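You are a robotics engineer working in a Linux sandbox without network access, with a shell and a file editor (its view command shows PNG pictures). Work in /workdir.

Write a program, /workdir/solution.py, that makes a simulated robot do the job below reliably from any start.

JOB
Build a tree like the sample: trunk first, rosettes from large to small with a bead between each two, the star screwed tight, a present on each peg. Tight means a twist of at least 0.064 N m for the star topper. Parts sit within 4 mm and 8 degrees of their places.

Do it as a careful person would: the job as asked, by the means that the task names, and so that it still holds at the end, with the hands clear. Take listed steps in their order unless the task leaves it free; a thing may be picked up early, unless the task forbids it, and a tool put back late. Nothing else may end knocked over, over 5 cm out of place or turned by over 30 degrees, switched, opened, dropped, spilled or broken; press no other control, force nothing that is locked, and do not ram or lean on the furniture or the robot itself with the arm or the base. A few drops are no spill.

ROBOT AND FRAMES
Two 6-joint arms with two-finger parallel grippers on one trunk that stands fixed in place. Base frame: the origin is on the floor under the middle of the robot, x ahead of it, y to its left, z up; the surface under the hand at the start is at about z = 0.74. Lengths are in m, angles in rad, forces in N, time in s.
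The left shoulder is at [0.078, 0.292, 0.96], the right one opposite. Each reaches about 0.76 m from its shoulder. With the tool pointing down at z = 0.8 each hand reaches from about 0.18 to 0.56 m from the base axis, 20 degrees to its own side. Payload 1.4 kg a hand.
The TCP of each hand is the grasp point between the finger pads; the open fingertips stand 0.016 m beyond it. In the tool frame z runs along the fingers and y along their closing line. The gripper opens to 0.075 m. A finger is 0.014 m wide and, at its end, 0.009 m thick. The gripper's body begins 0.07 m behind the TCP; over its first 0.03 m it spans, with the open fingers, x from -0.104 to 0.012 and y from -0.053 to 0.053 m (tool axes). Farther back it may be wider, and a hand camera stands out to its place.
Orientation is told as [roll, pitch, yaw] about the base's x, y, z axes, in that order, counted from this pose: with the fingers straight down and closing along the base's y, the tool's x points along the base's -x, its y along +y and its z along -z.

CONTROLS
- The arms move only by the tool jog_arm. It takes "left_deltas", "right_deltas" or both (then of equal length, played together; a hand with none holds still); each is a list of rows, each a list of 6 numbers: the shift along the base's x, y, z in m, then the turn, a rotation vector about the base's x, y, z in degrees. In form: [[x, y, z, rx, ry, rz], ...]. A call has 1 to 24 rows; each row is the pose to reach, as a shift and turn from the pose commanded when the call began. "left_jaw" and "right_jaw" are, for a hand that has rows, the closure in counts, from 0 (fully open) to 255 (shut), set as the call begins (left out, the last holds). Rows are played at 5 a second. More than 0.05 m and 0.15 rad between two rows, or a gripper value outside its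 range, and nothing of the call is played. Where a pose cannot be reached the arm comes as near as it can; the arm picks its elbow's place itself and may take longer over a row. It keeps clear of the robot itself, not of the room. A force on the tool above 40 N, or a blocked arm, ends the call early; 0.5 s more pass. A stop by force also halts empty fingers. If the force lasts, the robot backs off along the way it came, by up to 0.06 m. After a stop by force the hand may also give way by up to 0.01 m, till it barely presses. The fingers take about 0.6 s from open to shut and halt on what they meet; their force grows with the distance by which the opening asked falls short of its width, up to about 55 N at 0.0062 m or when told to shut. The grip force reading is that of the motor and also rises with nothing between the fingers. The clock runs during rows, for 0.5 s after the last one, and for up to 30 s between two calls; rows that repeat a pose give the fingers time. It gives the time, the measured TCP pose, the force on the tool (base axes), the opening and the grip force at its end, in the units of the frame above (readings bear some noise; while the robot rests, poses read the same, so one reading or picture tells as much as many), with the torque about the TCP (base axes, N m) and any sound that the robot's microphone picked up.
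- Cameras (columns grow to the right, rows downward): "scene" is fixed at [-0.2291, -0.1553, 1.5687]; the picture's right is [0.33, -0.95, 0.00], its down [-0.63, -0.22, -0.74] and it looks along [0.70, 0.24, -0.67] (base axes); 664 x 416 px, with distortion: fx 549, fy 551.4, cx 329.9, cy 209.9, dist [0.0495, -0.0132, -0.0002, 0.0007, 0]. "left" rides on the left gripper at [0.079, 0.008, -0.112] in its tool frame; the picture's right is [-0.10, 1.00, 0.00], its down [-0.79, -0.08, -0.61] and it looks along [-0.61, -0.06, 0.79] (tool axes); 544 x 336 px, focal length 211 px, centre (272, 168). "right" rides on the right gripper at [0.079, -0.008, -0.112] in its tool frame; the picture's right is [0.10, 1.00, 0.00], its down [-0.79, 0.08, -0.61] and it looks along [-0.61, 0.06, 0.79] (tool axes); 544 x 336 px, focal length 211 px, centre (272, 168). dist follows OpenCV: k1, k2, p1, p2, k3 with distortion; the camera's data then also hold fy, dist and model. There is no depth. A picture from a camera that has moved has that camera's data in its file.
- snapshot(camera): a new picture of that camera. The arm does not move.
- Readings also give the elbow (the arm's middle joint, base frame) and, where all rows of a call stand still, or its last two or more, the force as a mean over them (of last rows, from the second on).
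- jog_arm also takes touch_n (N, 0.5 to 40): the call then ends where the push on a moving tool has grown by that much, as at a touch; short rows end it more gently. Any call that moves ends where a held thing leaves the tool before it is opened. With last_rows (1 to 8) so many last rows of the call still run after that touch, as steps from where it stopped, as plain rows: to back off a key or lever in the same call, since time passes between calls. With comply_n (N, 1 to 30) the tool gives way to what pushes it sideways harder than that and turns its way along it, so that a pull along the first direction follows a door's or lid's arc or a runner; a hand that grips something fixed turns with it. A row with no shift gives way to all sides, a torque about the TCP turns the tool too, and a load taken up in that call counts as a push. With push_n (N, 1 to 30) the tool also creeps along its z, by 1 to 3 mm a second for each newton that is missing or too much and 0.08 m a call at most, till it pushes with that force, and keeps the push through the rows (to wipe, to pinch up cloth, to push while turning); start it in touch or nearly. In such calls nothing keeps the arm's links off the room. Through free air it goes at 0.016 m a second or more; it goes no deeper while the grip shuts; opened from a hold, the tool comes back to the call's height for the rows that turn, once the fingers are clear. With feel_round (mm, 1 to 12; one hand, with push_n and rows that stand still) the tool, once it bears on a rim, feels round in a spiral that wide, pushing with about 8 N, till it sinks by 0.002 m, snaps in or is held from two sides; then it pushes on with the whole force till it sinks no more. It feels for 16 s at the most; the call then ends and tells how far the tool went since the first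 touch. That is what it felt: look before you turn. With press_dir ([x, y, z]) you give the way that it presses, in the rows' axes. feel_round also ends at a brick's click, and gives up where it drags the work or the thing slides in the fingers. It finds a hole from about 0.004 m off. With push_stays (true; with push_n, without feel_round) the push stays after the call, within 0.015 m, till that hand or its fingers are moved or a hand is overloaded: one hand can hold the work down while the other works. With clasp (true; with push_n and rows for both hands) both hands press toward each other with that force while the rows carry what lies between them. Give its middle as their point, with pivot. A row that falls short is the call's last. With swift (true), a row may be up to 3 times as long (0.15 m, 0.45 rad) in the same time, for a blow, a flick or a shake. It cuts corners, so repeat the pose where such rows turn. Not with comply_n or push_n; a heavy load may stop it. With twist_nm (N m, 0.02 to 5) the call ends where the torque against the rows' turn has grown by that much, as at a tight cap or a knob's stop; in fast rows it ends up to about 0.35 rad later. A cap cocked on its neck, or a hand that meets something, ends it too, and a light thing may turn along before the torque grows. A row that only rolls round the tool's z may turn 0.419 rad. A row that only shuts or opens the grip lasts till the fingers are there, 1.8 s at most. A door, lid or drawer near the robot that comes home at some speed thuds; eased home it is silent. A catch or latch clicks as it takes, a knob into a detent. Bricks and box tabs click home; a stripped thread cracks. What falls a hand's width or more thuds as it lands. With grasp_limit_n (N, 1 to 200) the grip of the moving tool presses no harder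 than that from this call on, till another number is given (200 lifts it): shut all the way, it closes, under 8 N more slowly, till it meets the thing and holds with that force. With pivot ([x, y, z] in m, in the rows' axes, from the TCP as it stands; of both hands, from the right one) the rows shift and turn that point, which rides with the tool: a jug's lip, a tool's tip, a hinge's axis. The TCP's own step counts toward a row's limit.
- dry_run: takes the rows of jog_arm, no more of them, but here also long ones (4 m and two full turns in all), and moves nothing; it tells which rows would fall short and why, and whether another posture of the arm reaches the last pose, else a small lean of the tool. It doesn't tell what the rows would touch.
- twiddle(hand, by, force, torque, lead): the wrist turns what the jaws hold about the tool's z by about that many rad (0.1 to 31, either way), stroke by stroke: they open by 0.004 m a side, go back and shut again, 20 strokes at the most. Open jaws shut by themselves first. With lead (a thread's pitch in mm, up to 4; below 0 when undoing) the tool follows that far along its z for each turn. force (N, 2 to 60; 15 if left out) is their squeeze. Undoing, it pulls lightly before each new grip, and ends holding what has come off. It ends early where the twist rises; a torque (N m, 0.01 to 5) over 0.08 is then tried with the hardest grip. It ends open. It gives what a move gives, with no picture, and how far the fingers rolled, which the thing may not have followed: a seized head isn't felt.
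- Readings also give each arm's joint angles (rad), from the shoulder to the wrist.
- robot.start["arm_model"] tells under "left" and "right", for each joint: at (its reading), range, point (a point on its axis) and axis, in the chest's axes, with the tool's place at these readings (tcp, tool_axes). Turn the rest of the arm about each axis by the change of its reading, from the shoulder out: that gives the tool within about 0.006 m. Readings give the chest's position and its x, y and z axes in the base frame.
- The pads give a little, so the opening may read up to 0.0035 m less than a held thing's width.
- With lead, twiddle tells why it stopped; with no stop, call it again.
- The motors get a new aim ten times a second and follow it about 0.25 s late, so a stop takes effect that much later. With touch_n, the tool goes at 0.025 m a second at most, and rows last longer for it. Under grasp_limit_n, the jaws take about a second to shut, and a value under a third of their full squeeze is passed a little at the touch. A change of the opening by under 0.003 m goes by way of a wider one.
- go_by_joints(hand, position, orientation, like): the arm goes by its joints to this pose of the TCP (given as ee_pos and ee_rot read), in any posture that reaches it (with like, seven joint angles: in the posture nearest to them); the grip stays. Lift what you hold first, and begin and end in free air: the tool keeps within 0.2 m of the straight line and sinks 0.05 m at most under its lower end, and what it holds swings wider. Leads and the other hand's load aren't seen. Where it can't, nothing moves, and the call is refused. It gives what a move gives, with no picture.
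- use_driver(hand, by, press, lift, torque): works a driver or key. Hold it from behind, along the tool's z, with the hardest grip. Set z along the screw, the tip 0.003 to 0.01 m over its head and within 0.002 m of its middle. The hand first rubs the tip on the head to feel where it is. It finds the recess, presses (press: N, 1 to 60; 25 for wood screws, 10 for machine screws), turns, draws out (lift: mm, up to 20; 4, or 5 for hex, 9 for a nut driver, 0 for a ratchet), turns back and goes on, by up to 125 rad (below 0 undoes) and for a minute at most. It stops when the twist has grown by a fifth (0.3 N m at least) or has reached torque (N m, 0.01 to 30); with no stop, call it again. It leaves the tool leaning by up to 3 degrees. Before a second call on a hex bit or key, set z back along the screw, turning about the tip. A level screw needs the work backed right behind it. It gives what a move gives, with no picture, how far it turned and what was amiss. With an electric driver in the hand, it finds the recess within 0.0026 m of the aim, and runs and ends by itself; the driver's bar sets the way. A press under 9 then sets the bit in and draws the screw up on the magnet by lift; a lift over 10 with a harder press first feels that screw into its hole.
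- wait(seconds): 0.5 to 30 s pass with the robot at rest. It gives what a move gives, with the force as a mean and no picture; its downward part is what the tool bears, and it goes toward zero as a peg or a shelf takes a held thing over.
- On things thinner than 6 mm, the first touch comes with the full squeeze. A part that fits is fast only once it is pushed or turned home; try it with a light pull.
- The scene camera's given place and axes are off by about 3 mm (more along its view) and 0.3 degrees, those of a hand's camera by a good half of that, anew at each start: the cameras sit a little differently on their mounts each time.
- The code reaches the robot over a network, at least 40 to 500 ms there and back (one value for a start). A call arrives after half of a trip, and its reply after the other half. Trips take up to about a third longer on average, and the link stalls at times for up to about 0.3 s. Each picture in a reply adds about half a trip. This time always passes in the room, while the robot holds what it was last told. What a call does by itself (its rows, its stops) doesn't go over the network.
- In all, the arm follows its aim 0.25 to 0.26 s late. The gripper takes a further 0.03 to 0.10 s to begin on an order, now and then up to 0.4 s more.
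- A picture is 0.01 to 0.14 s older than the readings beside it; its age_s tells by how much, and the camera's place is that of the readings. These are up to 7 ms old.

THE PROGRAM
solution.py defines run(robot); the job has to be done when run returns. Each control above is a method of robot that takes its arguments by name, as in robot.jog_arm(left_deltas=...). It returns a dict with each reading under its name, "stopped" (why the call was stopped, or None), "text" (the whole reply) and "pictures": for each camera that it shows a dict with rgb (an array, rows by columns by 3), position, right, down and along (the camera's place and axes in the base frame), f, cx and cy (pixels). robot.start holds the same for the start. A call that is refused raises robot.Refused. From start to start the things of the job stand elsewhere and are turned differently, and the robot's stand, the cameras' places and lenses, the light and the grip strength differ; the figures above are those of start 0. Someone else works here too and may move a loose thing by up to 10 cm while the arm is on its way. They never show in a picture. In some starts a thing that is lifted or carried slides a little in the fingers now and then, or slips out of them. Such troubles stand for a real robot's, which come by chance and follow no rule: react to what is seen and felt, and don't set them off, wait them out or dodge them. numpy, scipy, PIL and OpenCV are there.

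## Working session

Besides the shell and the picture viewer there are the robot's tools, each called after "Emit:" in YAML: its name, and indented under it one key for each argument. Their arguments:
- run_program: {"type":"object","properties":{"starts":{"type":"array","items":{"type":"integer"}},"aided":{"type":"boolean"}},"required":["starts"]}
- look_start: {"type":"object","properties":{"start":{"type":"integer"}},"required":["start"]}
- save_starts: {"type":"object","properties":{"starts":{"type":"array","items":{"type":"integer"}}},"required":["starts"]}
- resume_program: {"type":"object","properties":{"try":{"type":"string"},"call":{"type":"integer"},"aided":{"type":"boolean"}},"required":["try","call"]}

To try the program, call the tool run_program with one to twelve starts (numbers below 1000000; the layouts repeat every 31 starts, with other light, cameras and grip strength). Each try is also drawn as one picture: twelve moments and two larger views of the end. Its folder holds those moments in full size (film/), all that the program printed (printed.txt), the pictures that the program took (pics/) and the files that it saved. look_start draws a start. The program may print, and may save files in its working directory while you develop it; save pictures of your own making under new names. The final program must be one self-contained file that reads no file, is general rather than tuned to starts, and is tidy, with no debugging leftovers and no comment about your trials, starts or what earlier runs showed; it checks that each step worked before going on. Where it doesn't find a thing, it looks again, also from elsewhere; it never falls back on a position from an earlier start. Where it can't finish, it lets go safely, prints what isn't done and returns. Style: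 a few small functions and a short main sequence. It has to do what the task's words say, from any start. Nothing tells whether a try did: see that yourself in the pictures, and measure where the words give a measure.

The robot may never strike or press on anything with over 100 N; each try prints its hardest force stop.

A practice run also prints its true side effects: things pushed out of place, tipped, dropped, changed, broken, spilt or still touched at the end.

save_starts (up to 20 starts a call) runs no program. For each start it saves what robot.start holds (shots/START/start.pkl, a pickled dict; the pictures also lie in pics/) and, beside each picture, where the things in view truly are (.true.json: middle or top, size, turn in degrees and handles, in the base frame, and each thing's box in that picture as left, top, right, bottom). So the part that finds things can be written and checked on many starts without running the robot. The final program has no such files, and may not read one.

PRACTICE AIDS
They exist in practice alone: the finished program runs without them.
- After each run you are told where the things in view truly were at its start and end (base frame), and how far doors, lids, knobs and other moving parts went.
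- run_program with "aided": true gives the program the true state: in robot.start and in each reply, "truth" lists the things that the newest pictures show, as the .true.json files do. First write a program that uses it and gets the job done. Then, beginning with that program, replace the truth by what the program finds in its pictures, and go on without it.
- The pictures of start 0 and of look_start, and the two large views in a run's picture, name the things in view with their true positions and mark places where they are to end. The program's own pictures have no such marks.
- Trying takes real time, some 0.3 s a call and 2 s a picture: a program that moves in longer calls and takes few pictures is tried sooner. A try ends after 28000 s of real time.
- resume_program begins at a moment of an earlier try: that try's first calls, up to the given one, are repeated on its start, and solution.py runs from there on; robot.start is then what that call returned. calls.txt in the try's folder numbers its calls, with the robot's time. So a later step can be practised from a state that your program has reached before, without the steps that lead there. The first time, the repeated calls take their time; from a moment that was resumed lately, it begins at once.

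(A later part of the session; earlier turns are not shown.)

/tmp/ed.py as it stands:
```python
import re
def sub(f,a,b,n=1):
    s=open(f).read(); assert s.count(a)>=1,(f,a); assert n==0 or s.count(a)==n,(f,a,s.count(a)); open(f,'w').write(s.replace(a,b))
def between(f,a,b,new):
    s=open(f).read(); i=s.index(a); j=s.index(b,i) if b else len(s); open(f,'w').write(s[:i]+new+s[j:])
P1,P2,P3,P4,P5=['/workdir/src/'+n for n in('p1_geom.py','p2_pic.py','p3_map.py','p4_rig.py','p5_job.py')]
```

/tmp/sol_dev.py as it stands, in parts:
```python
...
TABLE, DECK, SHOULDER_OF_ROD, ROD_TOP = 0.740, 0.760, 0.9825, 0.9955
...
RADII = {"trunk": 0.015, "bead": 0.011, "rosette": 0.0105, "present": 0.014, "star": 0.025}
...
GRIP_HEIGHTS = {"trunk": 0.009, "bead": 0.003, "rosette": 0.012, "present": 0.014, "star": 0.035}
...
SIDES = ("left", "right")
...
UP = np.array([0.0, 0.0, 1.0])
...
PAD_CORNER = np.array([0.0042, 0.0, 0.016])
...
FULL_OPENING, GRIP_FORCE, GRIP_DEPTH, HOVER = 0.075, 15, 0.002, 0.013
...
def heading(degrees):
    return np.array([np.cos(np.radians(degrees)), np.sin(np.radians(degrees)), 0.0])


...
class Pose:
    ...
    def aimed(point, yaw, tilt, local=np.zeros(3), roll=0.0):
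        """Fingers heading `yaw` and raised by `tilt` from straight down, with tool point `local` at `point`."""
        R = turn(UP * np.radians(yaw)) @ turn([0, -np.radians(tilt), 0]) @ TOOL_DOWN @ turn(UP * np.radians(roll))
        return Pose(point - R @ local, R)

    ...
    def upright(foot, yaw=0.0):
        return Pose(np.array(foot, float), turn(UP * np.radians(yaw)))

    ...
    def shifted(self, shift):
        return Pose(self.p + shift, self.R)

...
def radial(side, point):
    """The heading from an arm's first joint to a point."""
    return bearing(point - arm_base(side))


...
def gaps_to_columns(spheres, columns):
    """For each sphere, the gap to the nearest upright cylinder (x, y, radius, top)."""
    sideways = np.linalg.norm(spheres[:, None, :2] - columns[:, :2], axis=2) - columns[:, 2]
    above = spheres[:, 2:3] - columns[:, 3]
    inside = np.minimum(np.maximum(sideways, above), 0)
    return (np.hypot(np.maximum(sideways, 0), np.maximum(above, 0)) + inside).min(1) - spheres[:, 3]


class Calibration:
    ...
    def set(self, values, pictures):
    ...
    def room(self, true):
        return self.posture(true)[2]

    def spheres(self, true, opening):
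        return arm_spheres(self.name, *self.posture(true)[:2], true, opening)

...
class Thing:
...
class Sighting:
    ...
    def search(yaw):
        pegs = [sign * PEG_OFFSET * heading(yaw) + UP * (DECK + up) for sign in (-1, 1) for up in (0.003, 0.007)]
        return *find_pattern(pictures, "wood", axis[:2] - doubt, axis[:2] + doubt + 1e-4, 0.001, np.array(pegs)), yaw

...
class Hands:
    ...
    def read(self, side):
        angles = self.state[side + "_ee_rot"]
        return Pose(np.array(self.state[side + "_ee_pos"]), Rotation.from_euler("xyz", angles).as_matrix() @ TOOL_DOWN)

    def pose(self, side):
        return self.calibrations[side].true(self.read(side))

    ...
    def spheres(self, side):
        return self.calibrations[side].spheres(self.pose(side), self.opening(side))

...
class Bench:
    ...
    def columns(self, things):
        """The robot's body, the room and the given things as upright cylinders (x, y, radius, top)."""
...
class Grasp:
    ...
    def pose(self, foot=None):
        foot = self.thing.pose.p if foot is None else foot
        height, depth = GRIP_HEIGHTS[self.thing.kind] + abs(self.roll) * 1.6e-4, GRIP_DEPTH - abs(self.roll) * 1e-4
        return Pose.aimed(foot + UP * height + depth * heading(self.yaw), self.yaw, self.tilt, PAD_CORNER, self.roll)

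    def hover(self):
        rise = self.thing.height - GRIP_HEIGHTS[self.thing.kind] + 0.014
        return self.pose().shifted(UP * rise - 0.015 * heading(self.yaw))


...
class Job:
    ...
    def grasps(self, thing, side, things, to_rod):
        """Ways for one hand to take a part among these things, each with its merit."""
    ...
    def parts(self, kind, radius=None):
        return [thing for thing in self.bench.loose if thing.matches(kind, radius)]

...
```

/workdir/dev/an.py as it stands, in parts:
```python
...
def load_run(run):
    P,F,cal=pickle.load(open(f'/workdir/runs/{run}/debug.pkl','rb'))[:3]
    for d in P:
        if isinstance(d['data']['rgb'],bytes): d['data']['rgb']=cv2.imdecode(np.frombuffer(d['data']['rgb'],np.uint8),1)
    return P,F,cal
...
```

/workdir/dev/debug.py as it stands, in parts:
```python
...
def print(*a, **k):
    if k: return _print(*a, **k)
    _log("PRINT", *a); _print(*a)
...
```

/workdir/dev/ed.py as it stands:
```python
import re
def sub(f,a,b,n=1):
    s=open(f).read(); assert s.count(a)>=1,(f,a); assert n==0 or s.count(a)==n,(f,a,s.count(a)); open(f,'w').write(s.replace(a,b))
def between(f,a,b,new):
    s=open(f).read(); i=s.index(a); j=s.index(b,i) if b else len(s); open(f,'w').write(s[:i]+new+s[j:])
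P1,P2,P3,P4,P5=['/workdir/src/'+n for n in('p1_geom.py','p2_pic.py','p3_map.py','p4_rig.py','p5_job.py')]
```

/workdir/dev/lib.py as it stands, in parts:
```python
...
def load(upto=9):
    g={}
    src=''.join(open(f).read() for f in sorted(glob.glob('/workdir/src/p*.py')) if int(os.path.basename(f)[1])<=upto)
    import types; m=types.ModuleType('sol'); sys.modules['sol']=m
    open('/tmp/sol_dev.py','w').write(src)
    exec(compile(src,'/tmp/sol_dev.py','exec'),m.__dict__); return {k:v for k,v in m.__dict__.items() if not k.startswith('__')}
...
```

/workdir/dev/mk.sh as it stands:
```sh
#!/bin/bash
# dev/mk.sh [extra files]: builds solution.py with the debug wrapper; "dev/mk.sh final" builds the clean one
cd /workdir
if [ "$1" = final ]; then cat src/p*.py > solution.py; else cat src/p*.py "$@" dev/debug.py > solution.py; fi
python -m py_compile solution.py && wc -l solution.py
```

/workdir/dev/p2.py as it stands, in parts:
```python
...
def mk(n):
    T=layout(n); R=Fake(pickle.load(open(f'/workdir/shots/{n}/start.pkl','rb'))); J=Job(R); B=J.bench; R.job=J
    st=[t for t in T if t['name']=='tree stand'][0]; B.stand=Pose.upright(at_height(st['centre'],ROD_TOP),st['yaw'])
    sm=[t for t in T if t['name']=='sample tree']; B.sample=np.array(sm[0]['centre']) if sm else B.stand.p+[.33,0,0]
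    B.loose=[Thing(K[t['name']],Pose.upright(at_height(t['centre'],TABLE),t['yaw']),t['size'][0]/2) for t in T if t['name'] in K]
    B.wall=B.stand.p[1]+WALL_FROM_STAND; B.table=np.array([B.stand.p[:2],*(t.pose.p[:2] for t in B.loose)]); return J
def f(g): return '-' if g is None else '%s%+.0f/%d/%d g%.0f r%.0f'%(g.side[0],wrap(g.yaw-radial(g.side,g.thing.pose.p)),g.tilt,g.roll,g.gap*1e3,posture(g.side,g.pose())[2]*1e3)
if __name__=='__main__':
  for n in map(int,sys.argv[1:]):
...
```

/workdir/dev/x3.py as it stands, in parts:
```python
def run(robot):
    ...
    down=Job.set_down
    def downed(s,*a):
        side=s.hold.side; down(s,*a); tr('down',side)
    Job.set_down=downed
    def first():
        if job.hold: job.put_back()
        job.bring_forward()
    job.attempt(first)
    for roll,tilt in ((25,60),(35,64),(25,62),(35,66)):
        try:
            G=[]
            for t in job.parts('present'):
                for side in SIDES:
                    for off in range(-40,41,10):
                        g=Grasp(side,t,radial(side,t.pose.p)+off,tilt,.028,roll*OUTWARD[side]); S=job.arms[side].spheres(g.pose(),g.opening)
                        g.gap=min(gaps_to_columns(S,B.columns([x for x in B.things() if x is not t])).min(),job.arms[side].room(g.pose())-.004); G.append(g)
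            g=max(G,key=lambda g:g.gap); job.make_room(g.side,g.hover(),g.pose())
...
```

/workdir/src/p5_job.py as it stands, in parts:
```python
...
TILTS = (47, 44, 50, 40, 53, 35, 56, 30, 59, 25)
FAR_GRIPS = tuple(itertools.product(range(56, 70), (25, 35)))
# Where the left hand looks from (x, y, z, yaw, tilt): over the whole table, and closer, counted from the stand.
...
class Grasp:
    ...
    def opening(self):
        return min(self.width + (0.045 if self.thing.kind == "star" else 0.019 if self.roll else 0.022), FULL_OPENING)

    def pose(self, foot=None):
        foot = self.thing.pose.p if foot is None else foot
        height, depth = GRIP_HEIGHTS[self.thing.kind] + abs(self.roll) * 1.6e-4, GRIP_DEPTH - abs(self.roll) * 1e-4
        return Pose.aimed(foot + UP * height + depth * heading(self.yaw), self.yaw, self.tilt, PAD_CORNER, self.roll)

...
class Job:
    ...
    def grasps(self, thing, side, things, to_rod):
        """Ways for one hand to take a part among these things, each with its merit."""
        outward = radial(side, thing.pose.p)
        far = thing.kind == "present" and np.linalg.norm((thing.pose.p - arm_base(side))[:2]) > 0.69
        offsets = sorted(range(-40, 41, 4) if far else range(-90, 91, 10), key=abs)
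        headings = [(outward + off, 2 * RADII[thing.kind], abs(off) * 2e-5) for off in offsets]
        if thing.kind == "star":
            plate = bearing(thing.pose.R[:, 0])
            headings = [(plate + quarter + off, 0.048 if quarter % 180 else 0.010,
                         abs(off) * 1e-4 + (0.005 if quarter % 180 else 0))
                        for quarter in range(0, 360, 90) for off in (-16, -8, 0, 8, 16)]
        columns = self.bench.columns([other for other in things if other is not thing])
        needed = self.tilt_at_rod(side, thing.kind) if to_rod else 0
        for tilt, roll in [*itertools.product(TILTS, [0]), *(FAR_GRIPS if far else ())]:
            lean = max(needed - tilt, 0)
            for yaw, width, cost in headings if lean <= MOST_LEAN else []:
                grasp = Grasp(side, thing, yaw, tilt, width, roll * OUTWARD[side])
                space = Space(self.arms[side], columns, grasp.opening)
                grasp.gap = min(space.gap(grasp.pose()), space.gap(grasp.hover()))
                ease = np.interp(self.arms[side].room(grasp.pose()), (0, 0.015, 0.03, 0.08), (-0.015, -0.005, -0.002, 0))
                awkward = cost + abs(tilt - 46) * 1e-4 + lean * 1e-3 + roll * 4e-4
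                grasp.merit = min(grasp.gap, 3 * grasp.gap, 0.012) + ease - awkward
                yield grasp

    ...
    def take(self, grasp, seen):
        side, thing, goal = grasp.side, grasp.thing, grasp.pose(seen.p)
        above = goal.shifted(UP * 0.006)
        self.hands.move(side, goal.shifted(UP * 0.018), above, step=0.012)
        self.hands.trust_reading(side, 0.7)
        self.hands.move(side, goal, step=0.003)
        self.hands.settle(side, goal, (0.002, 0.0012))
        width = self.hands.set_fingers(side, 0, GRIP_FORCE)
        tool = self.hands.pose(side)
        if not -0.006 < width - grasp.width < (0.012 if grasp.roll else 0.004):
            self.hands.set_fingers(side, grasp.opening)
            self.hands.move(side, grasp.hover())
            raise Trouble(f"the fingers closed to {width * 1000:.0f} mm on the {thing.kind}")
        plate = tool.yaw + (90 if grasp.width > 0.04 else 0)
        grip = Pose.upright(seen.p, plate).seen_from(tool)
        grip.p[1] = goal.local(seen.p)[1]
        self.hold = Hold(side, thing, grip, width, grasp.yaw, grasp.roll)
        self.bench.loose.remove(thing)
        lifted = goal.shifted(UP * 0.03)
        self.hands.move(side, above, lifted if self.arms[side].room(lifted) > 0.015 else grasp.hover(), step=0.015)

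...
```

```bash
cd /workdir; cat > dev/r4.py <<'E'
from p2 import *
import ast,re
def restore(run,which=0):
    J=mk(int(run.split('start')[1])%31); B=J.bench
    cal=pickle.load(open(f'/workdir/runs/{run}/debug.pkl','rb'))[2]
    for n,v in cal.items(): J.arms[n].set(v,[])
    l=[l for l in open(f'/workdir/runs/{run}/log.txt') if ' SURVEY ' in l][which]
    B.stand=Pose.upright(np.array(ast.literal_eval(re.search(r'\[[^\]]*\]',l).group()))/1e3,float(re.search(r'yaw (\S+)',l).group(1)))
    N={k[:2]:k for k in RADII}
    B.loose=[Thing(N[k],Pose.upright([x/1e3,y/1e3,TABLE]),r/1e3) for k,r,x,y in ast.literal_eval(l[l.index("[('"):])]
    return J
if __name__=='__main__':
  for run in sys.argv[1:]:
    J=restore(run); B=J.bench
    t=min(J.parts('present'),key=lambda t:abs(t.pose.p[1]+.005)); print(run,t.pose.p,B.stand.p,J.arms['right'].shift,np.degrees(J.arms['right'].values[:6]))
    things=[x for x in B.loose if x.kind!='present']; cols=B.columns(things)
    G=[g for s in SIDES for g in J.grasps(t,s,things,False)]
    for g in sorted(G,key=lambda g:-g.merit)[:2]+sorted(G,key=lambda g:-g.gap)[:3]:
        o=[]
        for P in (g.pose(),g.hover()):
            S=J.arms[g.side].spheres(P,g.opening); c=gaps_to_columns(S,cols); o+=['| room %.1f table %.1f'%(J.arms[g.side].room(P)*1e3,((S[12:,2]-S[12:,3]).min()-TABLE)*1e3),'col',c.argmin(),'%.1f'%(c.min()*1e3)]
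        print(f(g),*o)
E
OMP_NUM_THREADS=1 python dev/r4.py 024_start5 024_start36 024_start67
```

```text
024_start5 [ 0.72  -0.006  0.74 ] [0.6088 0.0114 0.9955] [-0.0038 -0.0056  0.002 ] [-0.2237  0.3041  0.0574 -0.2561  2.3074 -0.8527]
r+28/64/-25 g-3 r11 | room 5.5 table -2.8 col 5 -1.4 | room 19.9 table 27.2 col 15 7.7
r+24/64/-25 g-4 r16 | room 9.9 table -2.8 col 15 -4.4 | room 25.1 table 27.2 col 15 0.2
r+28/64/-25 g-3 r11 | room 5.5 table -2.8 col 5 -1.4 | room 19.9 table 27.2 col 15 7.7
r+24/62/-25 g-4 r11 | room 5.5 table 2.5 col 15 -3.6 | room 20.3 table 32.5 col 15 -2.0
r+24/63/-25 g-4 r13 | room 7.8 table -0.1 col 15 -4.1 | room 22.7 table 29.9 col 15 -0.9
024_start36 [ 0.726 -0.005  0.74 ] [0.6132 0.0113 0.9955] [ 0.0012 -0.0098  0.0002] [-0.0537 -0.0439  0.098  -0.2304  2.378  -0.878 ]
r+24/63/-25 g-3 r7 | room 5.3 table -0.1 col 15 -3.3 | room 20.2 table 29.9 col 15 -1.8
r+24/64/-25 g-4 r10 | room 7.5 table -2.8 col 15 -3.8 | room 22.6 table 27.2 col 15 -0.8
r+24/63/-25 g-3 r7 | room 5.3 table -0.1 col 15 -3.3 | room 20.2 table 29.9 col 15 -1.8
r+24/64/-25 g-4 r10 | room 7.5 table -2.8 col 15 -3.8 | room 22.6 table 27.2 col 15 -0.8
r+24/65/-25 g-5 r12 | room 9.6 table -5.4 col 15 -4.1 | room 24.9 table 24.6 col 15 0.3
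024_start67 [ 0.725 -0.004  0.74 ] [0.6139 0.0125 0.9955] [-0.0003 -0.0078  0.0026] [ 0.102   0.245   0.1205 -0.4423  2.1845 -0.6595]
r+24/65/-25 g-5 r12 | room 9.1 table -5.4 col 15 -5.2 | room 24.6 table 24.6 col 15 0.4
r+24/64/-25 g-5 r10 | room 7.0 table -2.8 col 15 -5.0 | room 22.3 table 27.2 col 15 -0.8
r+24/63/-25 g-5 r8 | room 4.9 table -0.1 col 15 -4.7 | room 19.9 table 29.9 col 15 -1.9
r+24/64/-25 g-5 r10 | room 7.0 table -2.8 col 15 -5.0 | room 22.3 table 27.2 col 15 -0.8
r+24/65/-25 g-5 r12 | room 9.1 table -5.4 col 15 -5.2 | room 24.6 table 24.6 col 15 0.4
```

```bash
cd /workdir; cat > dev/r5.py <<'E'
from r4 import *
for run in sys.argv[1:]:
    J=restore(run); B=J.bench
    t=min(J.parts('present'),key=lambda t:abs(t.pose.p[1]+.005)); cols=B.columns([x for x in B.loose if x.kind!='present'])
    side='right'; A=J.arms[side]; print(run)
    for roll in (0,10,15,20,25,35,45):
      R=[]
      for off in range(-20,41,3):
        for tilt in range(56,68):
            yaw=radial(side,t.pose.p)+off; P=Pose.aimed(t.pose.p+UP*.018-.001*heading(yaw),yaw,tilt,PAD_CORNER,-roll); room=A.room(P)
            if room<.004: continue
            o=[]
            for Q in (P,P.shifted(UP*.026-.015*heading(yaw))):
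                S=A.spheres(Q,.045); c=gaps_to_columns(S,cols); o+=[(c.min(),int(c.argmin()))]
                if Q is P: tb=(S[12:,2]-S[12:,3]).min()-TABLE
            R.append((min(tb,o[0][0],o[1][0]),'%+d/%d r%.0f tb%.1f c%d:%.1f h%d:%.1f'%(off,tilt,room*1e3,tb*1e3,o[0][1],o[0][0]*1e3,o[1][1],o[1][0]*1e3)))
      print('  ',roll,*[r[1]+' |' for r in sorted(R)[::-1][:3]])
E
OMP_NUM_THREADS=1 python dev/r5.py 024_start5 024_start36 024_start67
```

```text
024_start5
   0 +13/62 r6 tb-7.1 c35:-7.0 h35:6.8 | +16/63 r6 tb-9.8 c35:-1.7 h35:11.6 | +13/63 r8 tb-9.8 c35:-7.1 h35:4.9 |
   10 +16/61 r4 tb-2.1 c35:7.8 h15:9.6 | +13/61 r6 tb-2.1 c35:2.2 h19:7.5 | +10/60 r5 tb0.6 c35:-3.3 h19:5.6 |
   15 +13/60 r5 tb2.5 c35:6.7 h19:2.0 | +16/61 r6 tb-0.2 c5:6.8 h15:1.8 | +13/61 r7 tb-0.2 c35:6.8 h15:1.0 |
   20 +22/62 r6 tb-0.4 c15:2.5 h15:-0.0 | +25/63 r5 tb-3.1 c5:2.6 h15:5.2 | +22/63 r8 tb-3.1 c15:1.7 h15:0.4 |
   25 +28/64 r6 tb-2.8 c5:-1.0 h15:8.0 | +25/62 r5 tb2.5 c15:-3.2 h15:0.1 | +25/63 r7 tb-0.1 c15:-3.4 h15:1.2 |
   35 +31/63 r5 tb7.1 c5:-5.8 h15:11.9 | +31/64 r7 tb4.6 c5:-6.6 h15:13.4 | +28/64 r11 tb4.6 c5:-6.6 h15:7.6 |
   45 +31/60 r4 tb23.5 c5:-8.7 h14:12.4 | +28/60 r8 tb23.5 c5:-8.7 h14:6.8 | +28/59 r5 tb26.0 c15:-9.0 h14:5.6 |
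024_start36
   0 +13/63 r6 tb-9.8 c35:-8.6 h35:4.1 | +16/64 r6 tb-12.5 c35:-3.3 h35:9.5 | +13/64 r8 tb-12.5 c35:-8.8 h35:2.4 |
   10 +13/62 r6 tb-4.8 c35:0.8 h19:7.4 | +10/61 r5 tb-2.1 c35:-4.8 h19:5.5 | +10/62 r7 tb-4.8 c35:-4.8 h19:4.7 |
   15 +13/61 r5 tb-0.2 c35:5.5 h19:2.0 | +10/61 r6 tb-0.2 c35:-0.3 h19:-0.4 | +16/62 r6 tb-2.9 c5:6.1 h15:1.9 |
   20 +22/63 r5 tb-3.1 c5:2.6 h15:0.2 | +19/62 r5 tb-0.4 c5:3.3 h15:-3.4 | +19/63 r8 tb-3.1 c5:2.6 h15:-3.7 |
   25 +25/63 r5 tb-0.1 c15:-2.8 h15:0.3 | +25/64 r7 tb-2.8 c15:-3.0 h15:1.3 | +22/63 r8 tb-0.1 c15:-4.2 h15:-5.1 |
   35 +31/64 r5 tb4.6 c5:-6.6 h15:11.7 | +28/64 r9 tb4.6 c15:-6.9 h15:5.8 | +31/65 r7 tb2.0 c5:-7.4 h15:13.2 |
   45 +31/61 r4 tb21.0 c5:-9.5 h15:12.3 | +28/61 r7 tb21.0 c5:-9.5 h15:6.8 | +28/60 r5 tb23.5 c15:-9.6 h15:5.4 |
024_start67
   0 +13/63 r5 tb-9.8 c35:-7.7 h35:3.7 | +16/64 r5 tb-12.5 c35:-2.6 h35:8.7 | +13/64 r8 tb-12.5 c35:-7.9 h35:1.9 |
   10 +10/61 r4 tb-2.1 c35:-4.0 h19:4.2 | +13/62 r6 tb-4.8 c35:1.3 h19:6.4 | +10/62 r7 tb-4.8 c35:-4.1 h19:3.5 |
   15 +13/61 r4 tb-0.2 c35:5.9 h15:0.8 | +10/61 r5 tb-0.2 c35:0.4 h19:-1.7 | +16/62 r5 tb-2.9 c5:6.1 h15:0.5 |
   20 +22/63 r5 tb-3.1 c15:1.3 h15:-0.4 | +19/62 r5 tb-0.4 c15:2.3 h15:-4.5 | +19/63 r7 tb-3.1 c15:0.9 h15:-4.6 |
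   25 +25/63 r4 tb-0.1 c15:-4.0 h15:0.2 | +25/64 r6 tb-2.8 c15:-4.1 h15:1.4 | +28/65 r5 tb-5.4 c5:-1.8 h15:8.4 |
   35 +31/64 r5 tb4.6 c5:-6.6 h15:12.5 | +28/64 r8 tb4.6 c15:-6.6 h15:6.7 | +31/65 r6 tb2.0 c5:-7.4 h15:14.1 |
   45 +28/60 r5 tb23.5 c5:-8.7 h14:5.8 | +28/61 r7 tb21.0 c5:-9.5 h14:7.0 | +31/62 r6 tb18.6 c5:-10.3 h3:12.6 |
```

```bash
cd /workdir; cat > /tmp/e5.py <<'E'
import sys; sys.path.insert(0,'/tmp')
from ed import *
sub(P5,'''        height, depth = GRIP_HEIGHTS[self.thing.kind] + abs(self.roll) * 1.6e-4, GRIP_DEPTH - abs(self.roll) * 1e-4
''','''        height, depth = (0.0195 - abs(self.roll) * 1e-4, -0.001) if self.roll else (GRIP_HEIGHTS[self.thing.kind], GRIP_DEPTH)
''')
sub(P5,"FAR_GRIPS = tuple(itertools.product(range(56, 70), (25, 35)))","FAR_GRIPS = tuple(itertools.product(range(57, 69), (15, 25, 35)))")
sub(P5,"range(-40, 41, 4) if far","range(-39, 40, 3) if far")
sub(P5,"0.019 if self.roll else 0.022","0.018 if self.roll else 0.022")
sub(P5,"if not -0.006 < width - grasp.width < (0.012 if grasp.roll else 0.004):","if abs(width - grasp.width + 0.001) > (0.009 if grasp.roll else 0.005):")
E
python /tmp/e5.py; OMP_NUM_THREADS=1 python dev/r4.py 024_start5 024_start36 024_start67;  OMP_NUM_THREADS=1 python dev/sim.py 5
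python - <<'E'
s=open('/workdir/dev/x3.py').read()
s=s[:s.index('    for roll,tilt in')]
open('/workdir/dev/x4.py','w').write(s)
E
dev/mk.sh dev/x4.py
```

```text
024_start5 [ 0.72  -0.006  0.74 ] [0.6088 0.0114 0.9955] [-0.0038 -0.0056  0.002 ] [-0.2237  0.3041  0.0574 -0.2561  2.3074 -0.8527]
r+12/61/-15 g-0 r14 | room 7.9 table -0.2 col 35 4.9 | room 23.8 table 29.8 col 19 0.6
r+12/60/-15 g1 r11 | room 5.3 table 2.5 col 35 4.9 | room 21.0 table 32.5 col 19 1.1
r+12/60/-15 g1 r11 | room 5.3 table 2.5 col 35 4.9 | room 21.0 table 32.5 col 19 1.1
l-30/61/15 g-0 r-8 | room 5.1 table -0.2 col 35 0.8 | room 18.0 table 29.8 col 12 1.0
r+12/61/-15 g-0 r14 | room 7.9 table -0.2 col 35 4.9 | room 23.8 table 29.8 col 19 0.6
024_start36 [ 0.726 -0.005  0.74 ] [0.6132 0.0113 0.9955] [ 0.0012 -0.0098  0.0002] [-0.0537 -0.0439  0.098  -0.2304  2.378  -0.878 ]
r+12/61/-15 g-0 r8 | room 5.1 table -0.2 col 35 3.5 | room 21.0 table 29.8 col 19 1.1
r+9/61/-15 g-2 r9 | room 6.0 table -0.2 col 35 -2.1 | room 22.1 table 29.8 col 19 -1.0
r+12/61/-15 g-0 r8 | room 5.1 table -0.2 col 35 3.5 | room 21.0 table 29.8 col 19 1.1
r+9/61/-15 g-2 r9 | room 6.0 table -0.2 col 35 -2.1 | room 22.1 table 29.8 col 19 -1.0
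r+9/62/-15 g-3 r11 | room 8.5 table -2.9 col 35 -2.1 | room 24.8 table 27.1 col 19 -1.9
024_start67 [ 0.725 -0.004  0.74 ] [0.6139 0.0125 0.9955] [-0.0003 -0.0078  0.0026] [ 0.102   0.245   0.1205 -0.4423  2.1845 -0.6595]
r+12/61/-15 g-0 r8 | room 4.8 table -0.2 col 35 4.0 | room 20.8 table 29.8 col 19 -0.1
r+9/61/-15 g-2 r9 | room 5.7 table -0.2 col 35 -1.5 | room 22.0 table 29.8 col 19 -2.4
r+12/61/-15 g-0 r8 | room 4.8 table -0.2 col 35 4.0 | room 20.8 table 29.8 col 19 -0.1
r+9/61/-15 g-2 r9 | room 5.7 table -0.2 col 35 -1.5 | room 22.0 table 29.8 col 19 -2.4
l-30/62/15 g-3 r-10 | room 5.4 table -2.9 col 35 1.1 | room 18.5 table 27.1 col 12 -0.5
5 842s cpu 108 [] ['MOVE@0 present [0.72 0.06]->[ 0.58 -0.18]', 'pres:r+12/61 g-0 r21', 'MOVE@0 present [ 0.73 -0.  ]->[ 0.46 -0.28]', 'MOVE@13 present [ 0.58 -0.18]->[ 0.46 -0.28]'] {}
1675 solution.py
```

Emit:
run_program:
  starts: [5,36,98,129]
  aided: true

```text
start 5: the program ran to its end; ended at 601 s after 280 calls; force stops 1, the hardest at 40 N; side effects: rt stand is still touched; picture: runs/025_start5/film.png
truly, at the start (base frame, m): tree stand middle [0.612, 0.012, 0.868], turned -86.0 degrees; tree trunk middle [0.499, -0.105, 0.754], turned -95.0 degrees; paper rosette middle [0.706, 0.245, 0.749], turned -105.0 degrees; spacer bead middle [0.482, 0.154, 0.748], turned 16.0 degrees; paper rosette middle [0.723, -0.218, 0.749], turned -67.0 degrees; spacer bead middle [0.486, 0.084, 0.748], turned -90.0 degrees; paper rosette middle [0.521, 0.372, 0.749], turned -147.0 degrees; spacer bead middle [0.505, -0.04, 0.748], turned -180.0 degrees; paper rosette middle [0.561, -0.317, 0.749], turned -113.0 degrees; spacer bead middle [0.466, 0.036, 0.748], turned -102.0 degrees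; paper rosette middle [0.5, 0.245, 0.749], turned -89.0 degrees; spacer bead middle [0.432, -0.052, 0.748], turned -86.0 degrees; paper rosette middle [0.474, -0.186, 0.749], turned -112.0 degrees; round present middle [0.722, 0.055, 0.755], turned -88.0 degrees; round present middle [0.729, -0.005, 0.755], turned -100.0 degrees; star topper middle [0.447, -0.359, 0.774], turned 51.0 degrees
truly, at the end (base frame, m): tree stand middle [0.612, 0.012, 0.868], turned -86.0 degrees; tree trunk middle [0.499, -0.105, 0.754], turned -95.0 degrees; paper rosette middle [0.706, 0.245, 0.749], turned -105.0 degrees; spacer bead middle [0.482, 0.154, 0.748], turned 16.0 degrees; paper rosette middle [0.723, -0.218, 0.749], turned -67.0 degrees; spacer bead middle [0.486, 0.084, 0.748], turned -90.0 degrees; paper rosette middle [0.521, 0.372, 0.749], turned -147.0 degrees; spacer bead middle [0.505, -0.04, 0.748], turned -180.0 degrees; paper rosette middle [0.561, -0.317, 0.749], turned -113.0 degrees; spacer bead middle [0.466, 0.036, 0.748], turned -102.0 degrees; paper rosette middle [0.5, 0.245, 0.749], turned -89.0 degrees; spacer bead middle [0.432, -0.052, 0.748], turned -86.0 degrees; paper rosette middle [0.474, -0.186, 0.749], turned -112.0 degrees; round present middle [0.58, -0.175, 0.755], turned -111.0 degrees; round present middle [0.741, -0.001, 0.755], turned -80.0 degrees; star topper middle [0.447, -0.359, 0.774], turned 51.0 degrees
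Trouble: the fingers closed to 0 mm on the present.
Trouble: the right arm stopped: right hand out of reach, approached as far as the arm can.
Trouble: the right arm stopped: right hand out of reach, approached as far as the arm can.
Trouble: the fingers closed to 0 mm on the present.
Trouble: no hand can get at the part.
Trouble: no hand can get at the part.
Trouble: the left arm stopped: stopped in row 5 (left hand): the force on the tool passed its limit at 40 N (the readings are from after the stop); the commanded pose is now the measured one.

start 36: the program ran to its end; ended at 221 s after 105 calls; force stops 0; side effects: none; picture: runs/025_start36/film.png
truly, at the start (base frame, m): tree stand middle [0.612, 0.012, 0.868], turned -86.0 degrees; tree trunk middle [0.499, -0.105, 0.754], turned -95.0 degrees; paper rosette middle [0.706, 0.245, 0.749], turned -105.0 degrees; spacer bead middle [0.482, 0.154, 0.748], turned 16.0 degrees; paper rosette middle [0.723, -0.218, 0.749], turned -67.0 degrees; spacer bead middle [0.486, 0.084, 0.748], turned -90.0 degrees; paper rosette middle [0.521, 0.372, 0.749], turned -147.0 degrees; spacer bead middle [0.505, -0.04, 0.748], turned -180.0 degrees; paper rosette middle [0.561, -0.317, 0.749], turned -113.0 degrees; spacer bead middle [0.466, 0.036, 0.748], turned -102.0 degrees; paper rosette middle [0.5, 0.245, 0.749], turned -89.0 degrees; spacer bead middle [0.432, -0.052, 0.748], turned -86.0 degrees; paper rosette middle [0.474, -0.186, 0.749], turned -112.0 degrees; round present middle [0.722, 0.055, 0.755], turned -88.0 degrees; round present middle [0.729, -0.005, 0.755], turned -100.0 degrees; star topper middle [0.447, -0.359, 0.774], turned 51.0 degrees
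truly, at the end (base frame, m): tree stand middle [0.612, 0.012, 0.868], turned -86.0 degrees; tree trunk middle [0.499, -0.105, 0.754], turned -95.0 degrees; paper rosette middle [0.706, 0.245, 0.749], turned -105.0 degrees; spacer bead middle [0.482, 0.154, 0.748], turned 16.0 degrees; paper rosette middle [0.723, -0.218, 0.749], turned -67.0 degrees; spacer bead middle [0.486, 0.084, 0.748], turned -90.0 degrees; paper rosette middle [0.521, 0.372, 0.749], turned -147.0 degrees; spacer bead middle [0.505, -0.04, 0.748], turned -180.0 degrees; paper rosette middle [0.561, -0.317, 0.749], turned -113.0 degrees; spacer bead middle [0.466, 0.036, 0.748], turned -102.0 degrees; paper rosette middle [0.5, 0.245, 0.749], turned -89.0 degrees; spacer bead middle [0.432, -0.052, 0.748], turned -86.0 degrees; paper rosette middle [0.474, -0.186, 0.749], turned -112.0 degrees; round present middle [0.587, -0.179, 0.755], turned -99.0 degrees; round present middle [0.454, -0.279, 0.755], turned -133.0 degrees; star topper middle [0.447, -0.359, 0.774], turned 51.0 degrees
Trouble: the right arm stopped: right hand out of reach, approached as far as the arm can.

start 98: the program ran to its end; ended at 474 s after 249 calls; force stops 1, the hardest at 40 N; side effects: rt stand is still touched; picture: runs/025_start98/film.png
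truly, at the start (base frame, m): tree stand middle [0.612, 0.012, 0.868], turned -86.0 degrees; tree trunk middle [0.499, -0.105, 0.754], turned -95.0 degrees; paper rosette middle [0.706, 0.245, 0.749], turned -105.0 degrees; spacer bead middle [0.482, 0.154, 0.748], turned 16.0 degrees; paper rosette middle [0.723, -0.218, 0.749], turned -67.0 degrees; spacer bead middle [0.486, 0.084, 0.748], turned -90.0 degrees; paper rosette middle [0.521, 0.372, 0.749], turned -147.0 degrees; spacer bead middle [0.505, -0.04, 0.748], turned -180.0 degrees; paper rosette middle [0.561, -0.317, 0.749], turned -113.0 degrees; spacer bead middle [0.466, 0.036, 0.748], turned -102.0 degrees; paper rosette middle [0.5, 0.245, 0.749], turned -89.0 degrees; spacer bead middle [0.432, -0.052, 0.748], turned -86.0 degrees; paper rosette middle [0.474, -0.186, 0.749], turned -112.0 degrees; round present middle [0.722, 0.055, 0.755], turned -88.0 degrees; round present middle [0.729, -0.005, 0.755], turned -100.0 degrees; star topper middle [0.447, -0.359, 0.774], turned 51.0 degrees
truly, at the end (base frame, m): tree stand middle [0.612, 0.012, 0.868], turned -86.0 degrees; tree trunk middle [0.499, -0.105, 0.754], turned -95.0 degrees; paper rosette middle [0.706, 0.245, 0.749], turned -105.0 degrees; paper rosette middle [0.723, -0.218, 0.749], turned -67.0 degrees; spacer bead middle [0.486, 0.084, 0.748], turned -90.0 degrees; paper rosette middle [0.521, 0.372, 0.749], turned -147.0 degrees; spacer bead middle [0.505, -0.04, 0.748], turned -180.0 degrees; paper rosette middle [0.561, -0.317, 0.749], turned -113.0 degrees; spacer bead middle [0.466, 0.036, 0.748], turned -102.0 degrees; paper rosette middle [0.5, 0.245, 0.749], turned -89.0 degrees; spacer bead middle [0.432, -0.052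, 0.748], turned -86.0 degrees; paper rosette middle [0.474, -0.186, 0.749], turned -112.0 degrees; round present middle [0.583, -0.17, 0.755], turned -115.0 degrees; round present middle [0.741, 0.005, 0.755], turned -95.0 degrees; star topper middle [0.447, -0.359, 0.774], turned 51.0 degrees; sample tree middle [0.962, -0.039, 0.897], turned -118.0 degrees
Trouble: the right arm stopped: right hand out of reach, approached as far as the arm can.
Trouble: the fingers closed to 14 mm on the present.
Trouble: no hand can get at the part.
Trouble: no hand can get at the part.
Trouble: no hand can get at the part.
Trouble: no hand can get at the part.
Trouble: the left arm stopped: stopped in row 4 (left hand): the force on the tool passed its limit at 40 N (the readings are from after the stop); the commanded pose is now the measured one.

start 129: the program ran to its end; ended at 173 s after 82 calls; force stops 0; side effects: none; picture: runs/025_start129/film.png
truly, at the start (base frame, m): tree stand middle [0.612, 0.012, 0.868], turned -86.0 degrees; tree trunk middle [0.499, -0.105, 0.754], turned -95.0 degrees; paper rosette middle [0.706, 0.245, 0.749], turned -105.0 degrees; spacer bead middle [0.482, 0.154, 0.748], turned 16.0 degrees; paper rosette middle [0.723, -0.218, 0.749], turned -67.0 degrees; spacer bead middle [0.486, 0.084, 0.748], turned -90.0 degrees; paper rosette middle [0.521, 0.372, 0.749], turned -147.0 degrees; spacer bead middle [0.505, -0.04, 0.748], turned -180.0 degrees; paper rosette middle [0.561, -0.317, 0.749], turned -113.0 degrees; spacer bead middle [0.466, 0.036, 0.748], turned -102.0 degrees; paper rosette middle [0.5, 0.245, 0.749], turned -89.0 degrees; spacer bead middle [0.432, -0.052, 0.748], turned -86.0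 degrees; paper rosette middle [0.474, -0.186, 0.749], turned -112.0 degrees; round present middle [0.722, 0.055, 0.755], turned -88.0 degrees; round present middle [0.729, -0.005, 0.755], turned -100.0 degrees; star topper middle [0.447, -0.359, 0.774], turned 51.0 degrees
truly, at the end (base frame, m): tree stand middle [0.612, 0.012, 0.868], turned -86.0 degrees; tree trunk middle [0.499, -0.105, 0.754], turned -95.0 degrees; paper rosette middle [0.706, 0.245, 0.749], turned -105.0 degrees; spacer bead middle [0.482, 0.154, 0.748], turned 16.0 degrees; paper rosette middle [0.723, -0.218, 0.749], turned -67.0 degrees; spacer bead middle [0.486, 0.084, 0.748], turned -90.0 degrees; paper rosette middle [0.521, 0.372, 0.749], turned -147.0 degrees; spacer bead middle [0.505, -0.04, 0.748], turned -180.0 degrees; paper rosette middle [0.561, -0.317, 0.749], turned -113.0 degrees; spacer bead middle [0.466, 0.036, 0.748], turned -102.0 degrees; paper rosette middle [0.5, 0.245, 0.749], turned -89.0 degrees; spacer bead middle [0.432, -0.052, 0.748], turned -86.0 degrees; paper rosette middle [0.474, -0.186, 0.749], turned -112.0 degrees; round present middle [0.584, -0.181, 0.755], turned -95.0 degrees; round present middle [0.561, 0.178, 0.755], turned -115.0 degrees; star topper middle [0.447, -0.359, 0.774], turned 51.0 degrees
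```

```bash
cd /workdir; for d in runs/025_start*; do echo == $d; grep -E "TAKE|took|TRUTH|PRINT|CALL|SET|grip " $d/log.txt | cut -c1-150; done
```

```text
== runs/025_start129
  65.1 TRUTH before #11 [([0.722, 0.055, 0.755], 0), ([0.729, -0.005, 0.755], 0)]
  65.1 TAKE present r14 left yaw-18 tilt 53 roll 0 gap 14 room 11 [723.5, 52.6, 742.0] call 32
  76.5 took; width 26.7 foot-corner [-1.7, 1.3, -12.1]
  77.7 TRUTH lifted #12 [([0.708, 0.06, 0.778], 1), ([0.729, -0.005, 0.755], 0)]
  89.9 grip present True 0.50 [0.4, -0.1, 1.9]
  94.9 SET DOWN at [580.0, -180.0, 740.0]
  94.9 TRUTH down #14 [([0.584, -0.181, 0.755], 0), ([0.729, -0.005, 0.755], 0)]
 117.1 TRUTH before #17 [([0.584, -0.181, 0.755], 0), ([0.729, -0.005, 0.755], 0)]
 117.1 TAKE present r14 right yaw+15 tilt 60 roll -15 gap 2 room -2 [727.0, 1.1, 738.9] call 56
 152.4 took; width 28.0 foot-corner [1.6, 2.3, -15.6]
 154.8 TRUTH lifted #18 [([0.584, -0.181, 0.755], 0), ([0.711, -0.011, 0.779], 2)]
 166.8 grip present True 0.82 [-0.2, 0.7, 1.4]
 172.3 SET DOWN at [560.0, 180.0, 740.0]
 172.3 TRUTH down #20 [([0.584, -0.181, 0.755], 0), ([0.561, 0.178, 0.755], 0)]
== runs/025_start36
  57.5 TRUTH before #9 [([0.722, 0.055, 0.755], 0), ([0.729, -0.005, 0.755], 0)]
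  57.5 TAKE present r14 left yaw-12 tilt 53 roll 0 gap 11 room 12 [718.1, 51.2, 741.0] call 26
  82.4 took; width 26.9 foot-corner [-2.3, 1.5, -12.3]
  83.6 TRUTH lifted #10 [([0.707, 0.059, 0.776], 1), ([0.729, -0.005, 0.755], 0)]
  96.3 grip present True 0.74 [0.4, 0.1, 0.8]
 102.7 SET DOWN at [580.0, -180.0, 740.0]
 102.7 TRUTH down #12 [([0.587, -0.179, 0.755], 0), ([0.729, -0.005, 0.755], 0)]
 124.8 TRUTH before #15 [([0.587, -0.179, 0.755], 0), ([0.729, -0.005, 0.755], 0)]
 124.8 TAKE present r14 right yaw+12 tilt 61 roll -15 gap -0 room -2 [730.5, 2.1, 740.1] call 58
 132.7 CALL 61 jog_arm stopped: None heard: None ['right hand out of reach, approached as far as the arm can']
 136.6 TRUTH lifted #16 [([0.587, -0.179, 0.755], 0), ([0.729, -0.005, 0.755], 0)]
 136.6 PRINT Trouble: the right arm stopped: right hand out of reach, approached as far as the arm can.
 187.0 TRUTH before #26 [([0.587, -0.179, 0.755], 0), ([0.729, -0.005, 0.755], 0)]
 187.0 TAKE present r14 right yaw+12 tilt 61 roll -15 gap -0 room 0 [729.1, 0.2, 740.6] call 90
 205.8 took; width 28.5 foot-corner [-0.6, -0.8, -18.3]
 207.0 TRUTH lifted #27 [([0.587, -0.179, 0.755], 0), ([0.709, -0.013, 0.776], 1)]
 216.5 grip present True 0.74 [-0.0, 0.8, 0.7]
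 221.1 SET DOWN at [460.0, -280.0, 740.0]
 221.1 TRUTH down #29 [([0.587, -0.179, 0.755], 0), ([0.454, -0.279, 0.755], 0)]
== runs/025_start5
  71.4 TRUTH before #11 [([0.722, 0.055, 0.755], 0), ([0.729, -0.005, 0.755], 0)]
  71.4 TAKE present r14 left yaw-9 tilt 57 roll 15 gap 11 room 33 [722.7, 51.1, 742.5] call 32
  87.8 TRUTH lifted #12 [([0.735, 0.043, 0.755], 0), ([0.729, -0.005, 0.755], 0)]
  87.8 PRINT Trouble: the fingers closed to 0 mm on the present.
 153.0 TRUTH before #24 [([0.735, 0.043, 0.755], 0), ([0.729, -0.005, 0.755], 0)]
 153.0 TAKE present r14 left yaw-12 tilt 58 roll 15 gap 8 room 18 [735.8, 38.4, 742.3] call 75
 161.8 took; width 26.4 foot-corner [-0.4, 0.9, -19.0]
 163.2 TRUTH lifted #25 [([0.736, 0.042, 0.776], 14), ([0.729, -0.005, 0.755], 0)]
 176.7 grip present False 0.34 [2.1, 1.0, 5.0]
 192.2 SET DOWN at [580.0, -180.0, 740.0]
 192.2 TRUTH down #27 [([0.58, -0.175, 0.755], 0), ([0.729, -0.005, 0.755], 0)]
 216.5 TRUTH before #30 [([0.58, -0.175, 0.755], 0), ([0.729, -0.005, 0.755], 0)]
 216.5 TAKE present r14 right yaw+12 tilt 60 roll -15 gap 2 room -2 [724.1, 0.6, 739.9] call 100
 225.1 CALL 103 jog_arm stopped: None heard: None ['right hand out of reach, approached as far as the arm can']
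 229.5 TRUTH lifted #31 [([0.58, -0.175, 0.755], 0), ([0.729, -0.005, 0.755], 0)]
 229.5 PRINT Trouble: the right arm stopped: right hand out of reach, approached as far as the arm can.
 288.6 TRUTH before #41 [([0.58, -0.175, 0.755], 0), ([0.729, -0.005, 0.755], 0)]
 288.6 TAKE present r14 right yaw+12 tilt 60 roll -15 gap 2 room -1 [723.6, 0.5, 740.0] call 133
 316.6 CALL 145 jog_arm stopped: None heard: None ['right hand out of reach, approached as far as the arm can']
 320.6 TRUTH lifted #42 [([0.58, -0.175, 0.755], 0), ([0.729, -0.005, 0.755], 0)]
 320.6 PRINT Trouble: the right arm stopped: right hand out of reach, approached as far as the arm can.
 374.6 TRUTH before #52 [([0.58, -0.175, 0.755], 0), ([0.729, -0.005, 0.755], 0)]
 374.6 TAKE present r14 right yaw+12 tilt 60 roll -15 gap 2 room 0 [722.8, -0.5, 740.6] call 174
 412.0 TRUTH lifted #53 [([0.58, -0.175, 0.755], 0), ([0.741, -0.001, 0.755], 0)]
 412.0 PRINT Trouble: the fingers closed to 0 mm on the present.
 467.1 PRINT Trouble: no hand can get at the part.
 522.0 PRINT Trouble: no hand can get at the part.
 589.9 TRUTH before #83 [([0.58, -0.175, 0.755], 0), ([0.741, -0.001, 0.755], 0)]
 589.9 TAKE present r14 left yaw-21 tilt 63 roll 25 gap -1 room 1 [744.4, -13.6, 741.2] call 276
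 596.1 CALL 278 jog_arm stopped: stopped in row 5 (left hand): the force on the tool passed its limit at 40 N (the readings are from after the stop); 
 600.9 TRUTH lifted #84 [([0.58, -0.175, 0.755], 0), ([0.741, -0.001, 0.755], 0)]
 600.9 PRINT Trouble: the left arm stopped: stopped in row 5 (left hand): the force on the tool passed its limit at 40 N (the readings are from after 
== runs/025_start98
  64.9 TRUTH before #11 [([0.722, 0.055, 0.755], 0), ([0.729, -0.005, 0.755], 0)]
  64.9 TAKE present r14 left yaw-12 tilt 57 roll 15 gap 9 room 28 [725.3, 44.7, 742.2] call 32
  74.6 took; width 28.3 foot-corner [-0.2, 0.2, -17.7]
  75.8 TRUTH lifted #12 [([0.719, 0.055, 0.778], 1), ([0.729, -0.005, 0.755], 0)]
  86.5 grip present True 0.88 [-0.4, -0.4, 1.0]
  90.9 SET DOWN at [580.0, -180.0, 740.0]
  90.9 TRUTH down #14 [([0.583, -0.17, 0.755], 0), ([0.729, -0.005, 0.755], 0)]
 113.1 TRUTH before #17 [([0.583, -0.17, 0.755], 0), ([0.729, -0.005, 0.755], 0)]
 113.1 TAKE present r14 right yaw+15 tilt 60 roll -15 gap 3 room -2 [727.5, -0.0, 739.9] call 57
 120.8 CALL 60 jog_arm stopped: None heard: None ['right hand out of reach, approached as far as the arm can']
 124.4 TRUTH lifted #18 [([0.583, -0.17, 0.755], 0), ([0.729, -0.005, 0.755], 0)]
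 124.4 PRINT Trouble: the right arm stopped: right hand out of reach, approached as far as the arm can.
 175.3 TRUTH before #28 [([0.583, -0.17, 0.755], 0), ([0.729, -0.005, 0.755], 0)]
 175.3 TAKE present r14 right yaw+15 tilt 60 roll -15 gap 3 room 0 [726.2, -1.6, 740.4] call 89
 200.7 CALL 103 jog_arm stopped: stopped in row 1 (right hand): the held thing left the tool; the commanded pose is now the measured one heard: None [
 210.0 TRUTH lifted #29 [([0.583, -0.17, 0.755], 0), ([0.741, 0.005, 0.755], 0)]
 210.0 PRINT Trouble: the fingers closed to 14 mm on the present.
 254.7 PRINT Trouble: no hand can get at the part.
 305.4 PRINT Trouble: no hand can get at the part.
 355.8 PRINT Trouble: no hand can get at the part.
 402.1 PRINT Trouble: no hand can get at the part.
 457.4 TRUTH before #77 [([0.583, -0.17, 0.755], 0), ([0.741, 0.005, 0.755], 0)]
 457.4 TAKE present r14 left yaw-21 tilt 62 roll 25 gap -0 room 2 [743.7, -9.3, 742.5] call 241
 470.0 CALL 247 jog_arm stopped: stopped in row 4 (left hand): the force on the tool passed its limit at 40 N (the readings are from after the stop); 
 473.8 TRUTH lifted #78 [([0.583, -0.17, 0.755], 0), ([0.741, 0.005, 0.755], 0)]
 473.8 PRINT Trouble: the left arm stopped: stopped in row 4 (left hand): the force on the tool passed its limit at 40 N (the readings are from after 
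```

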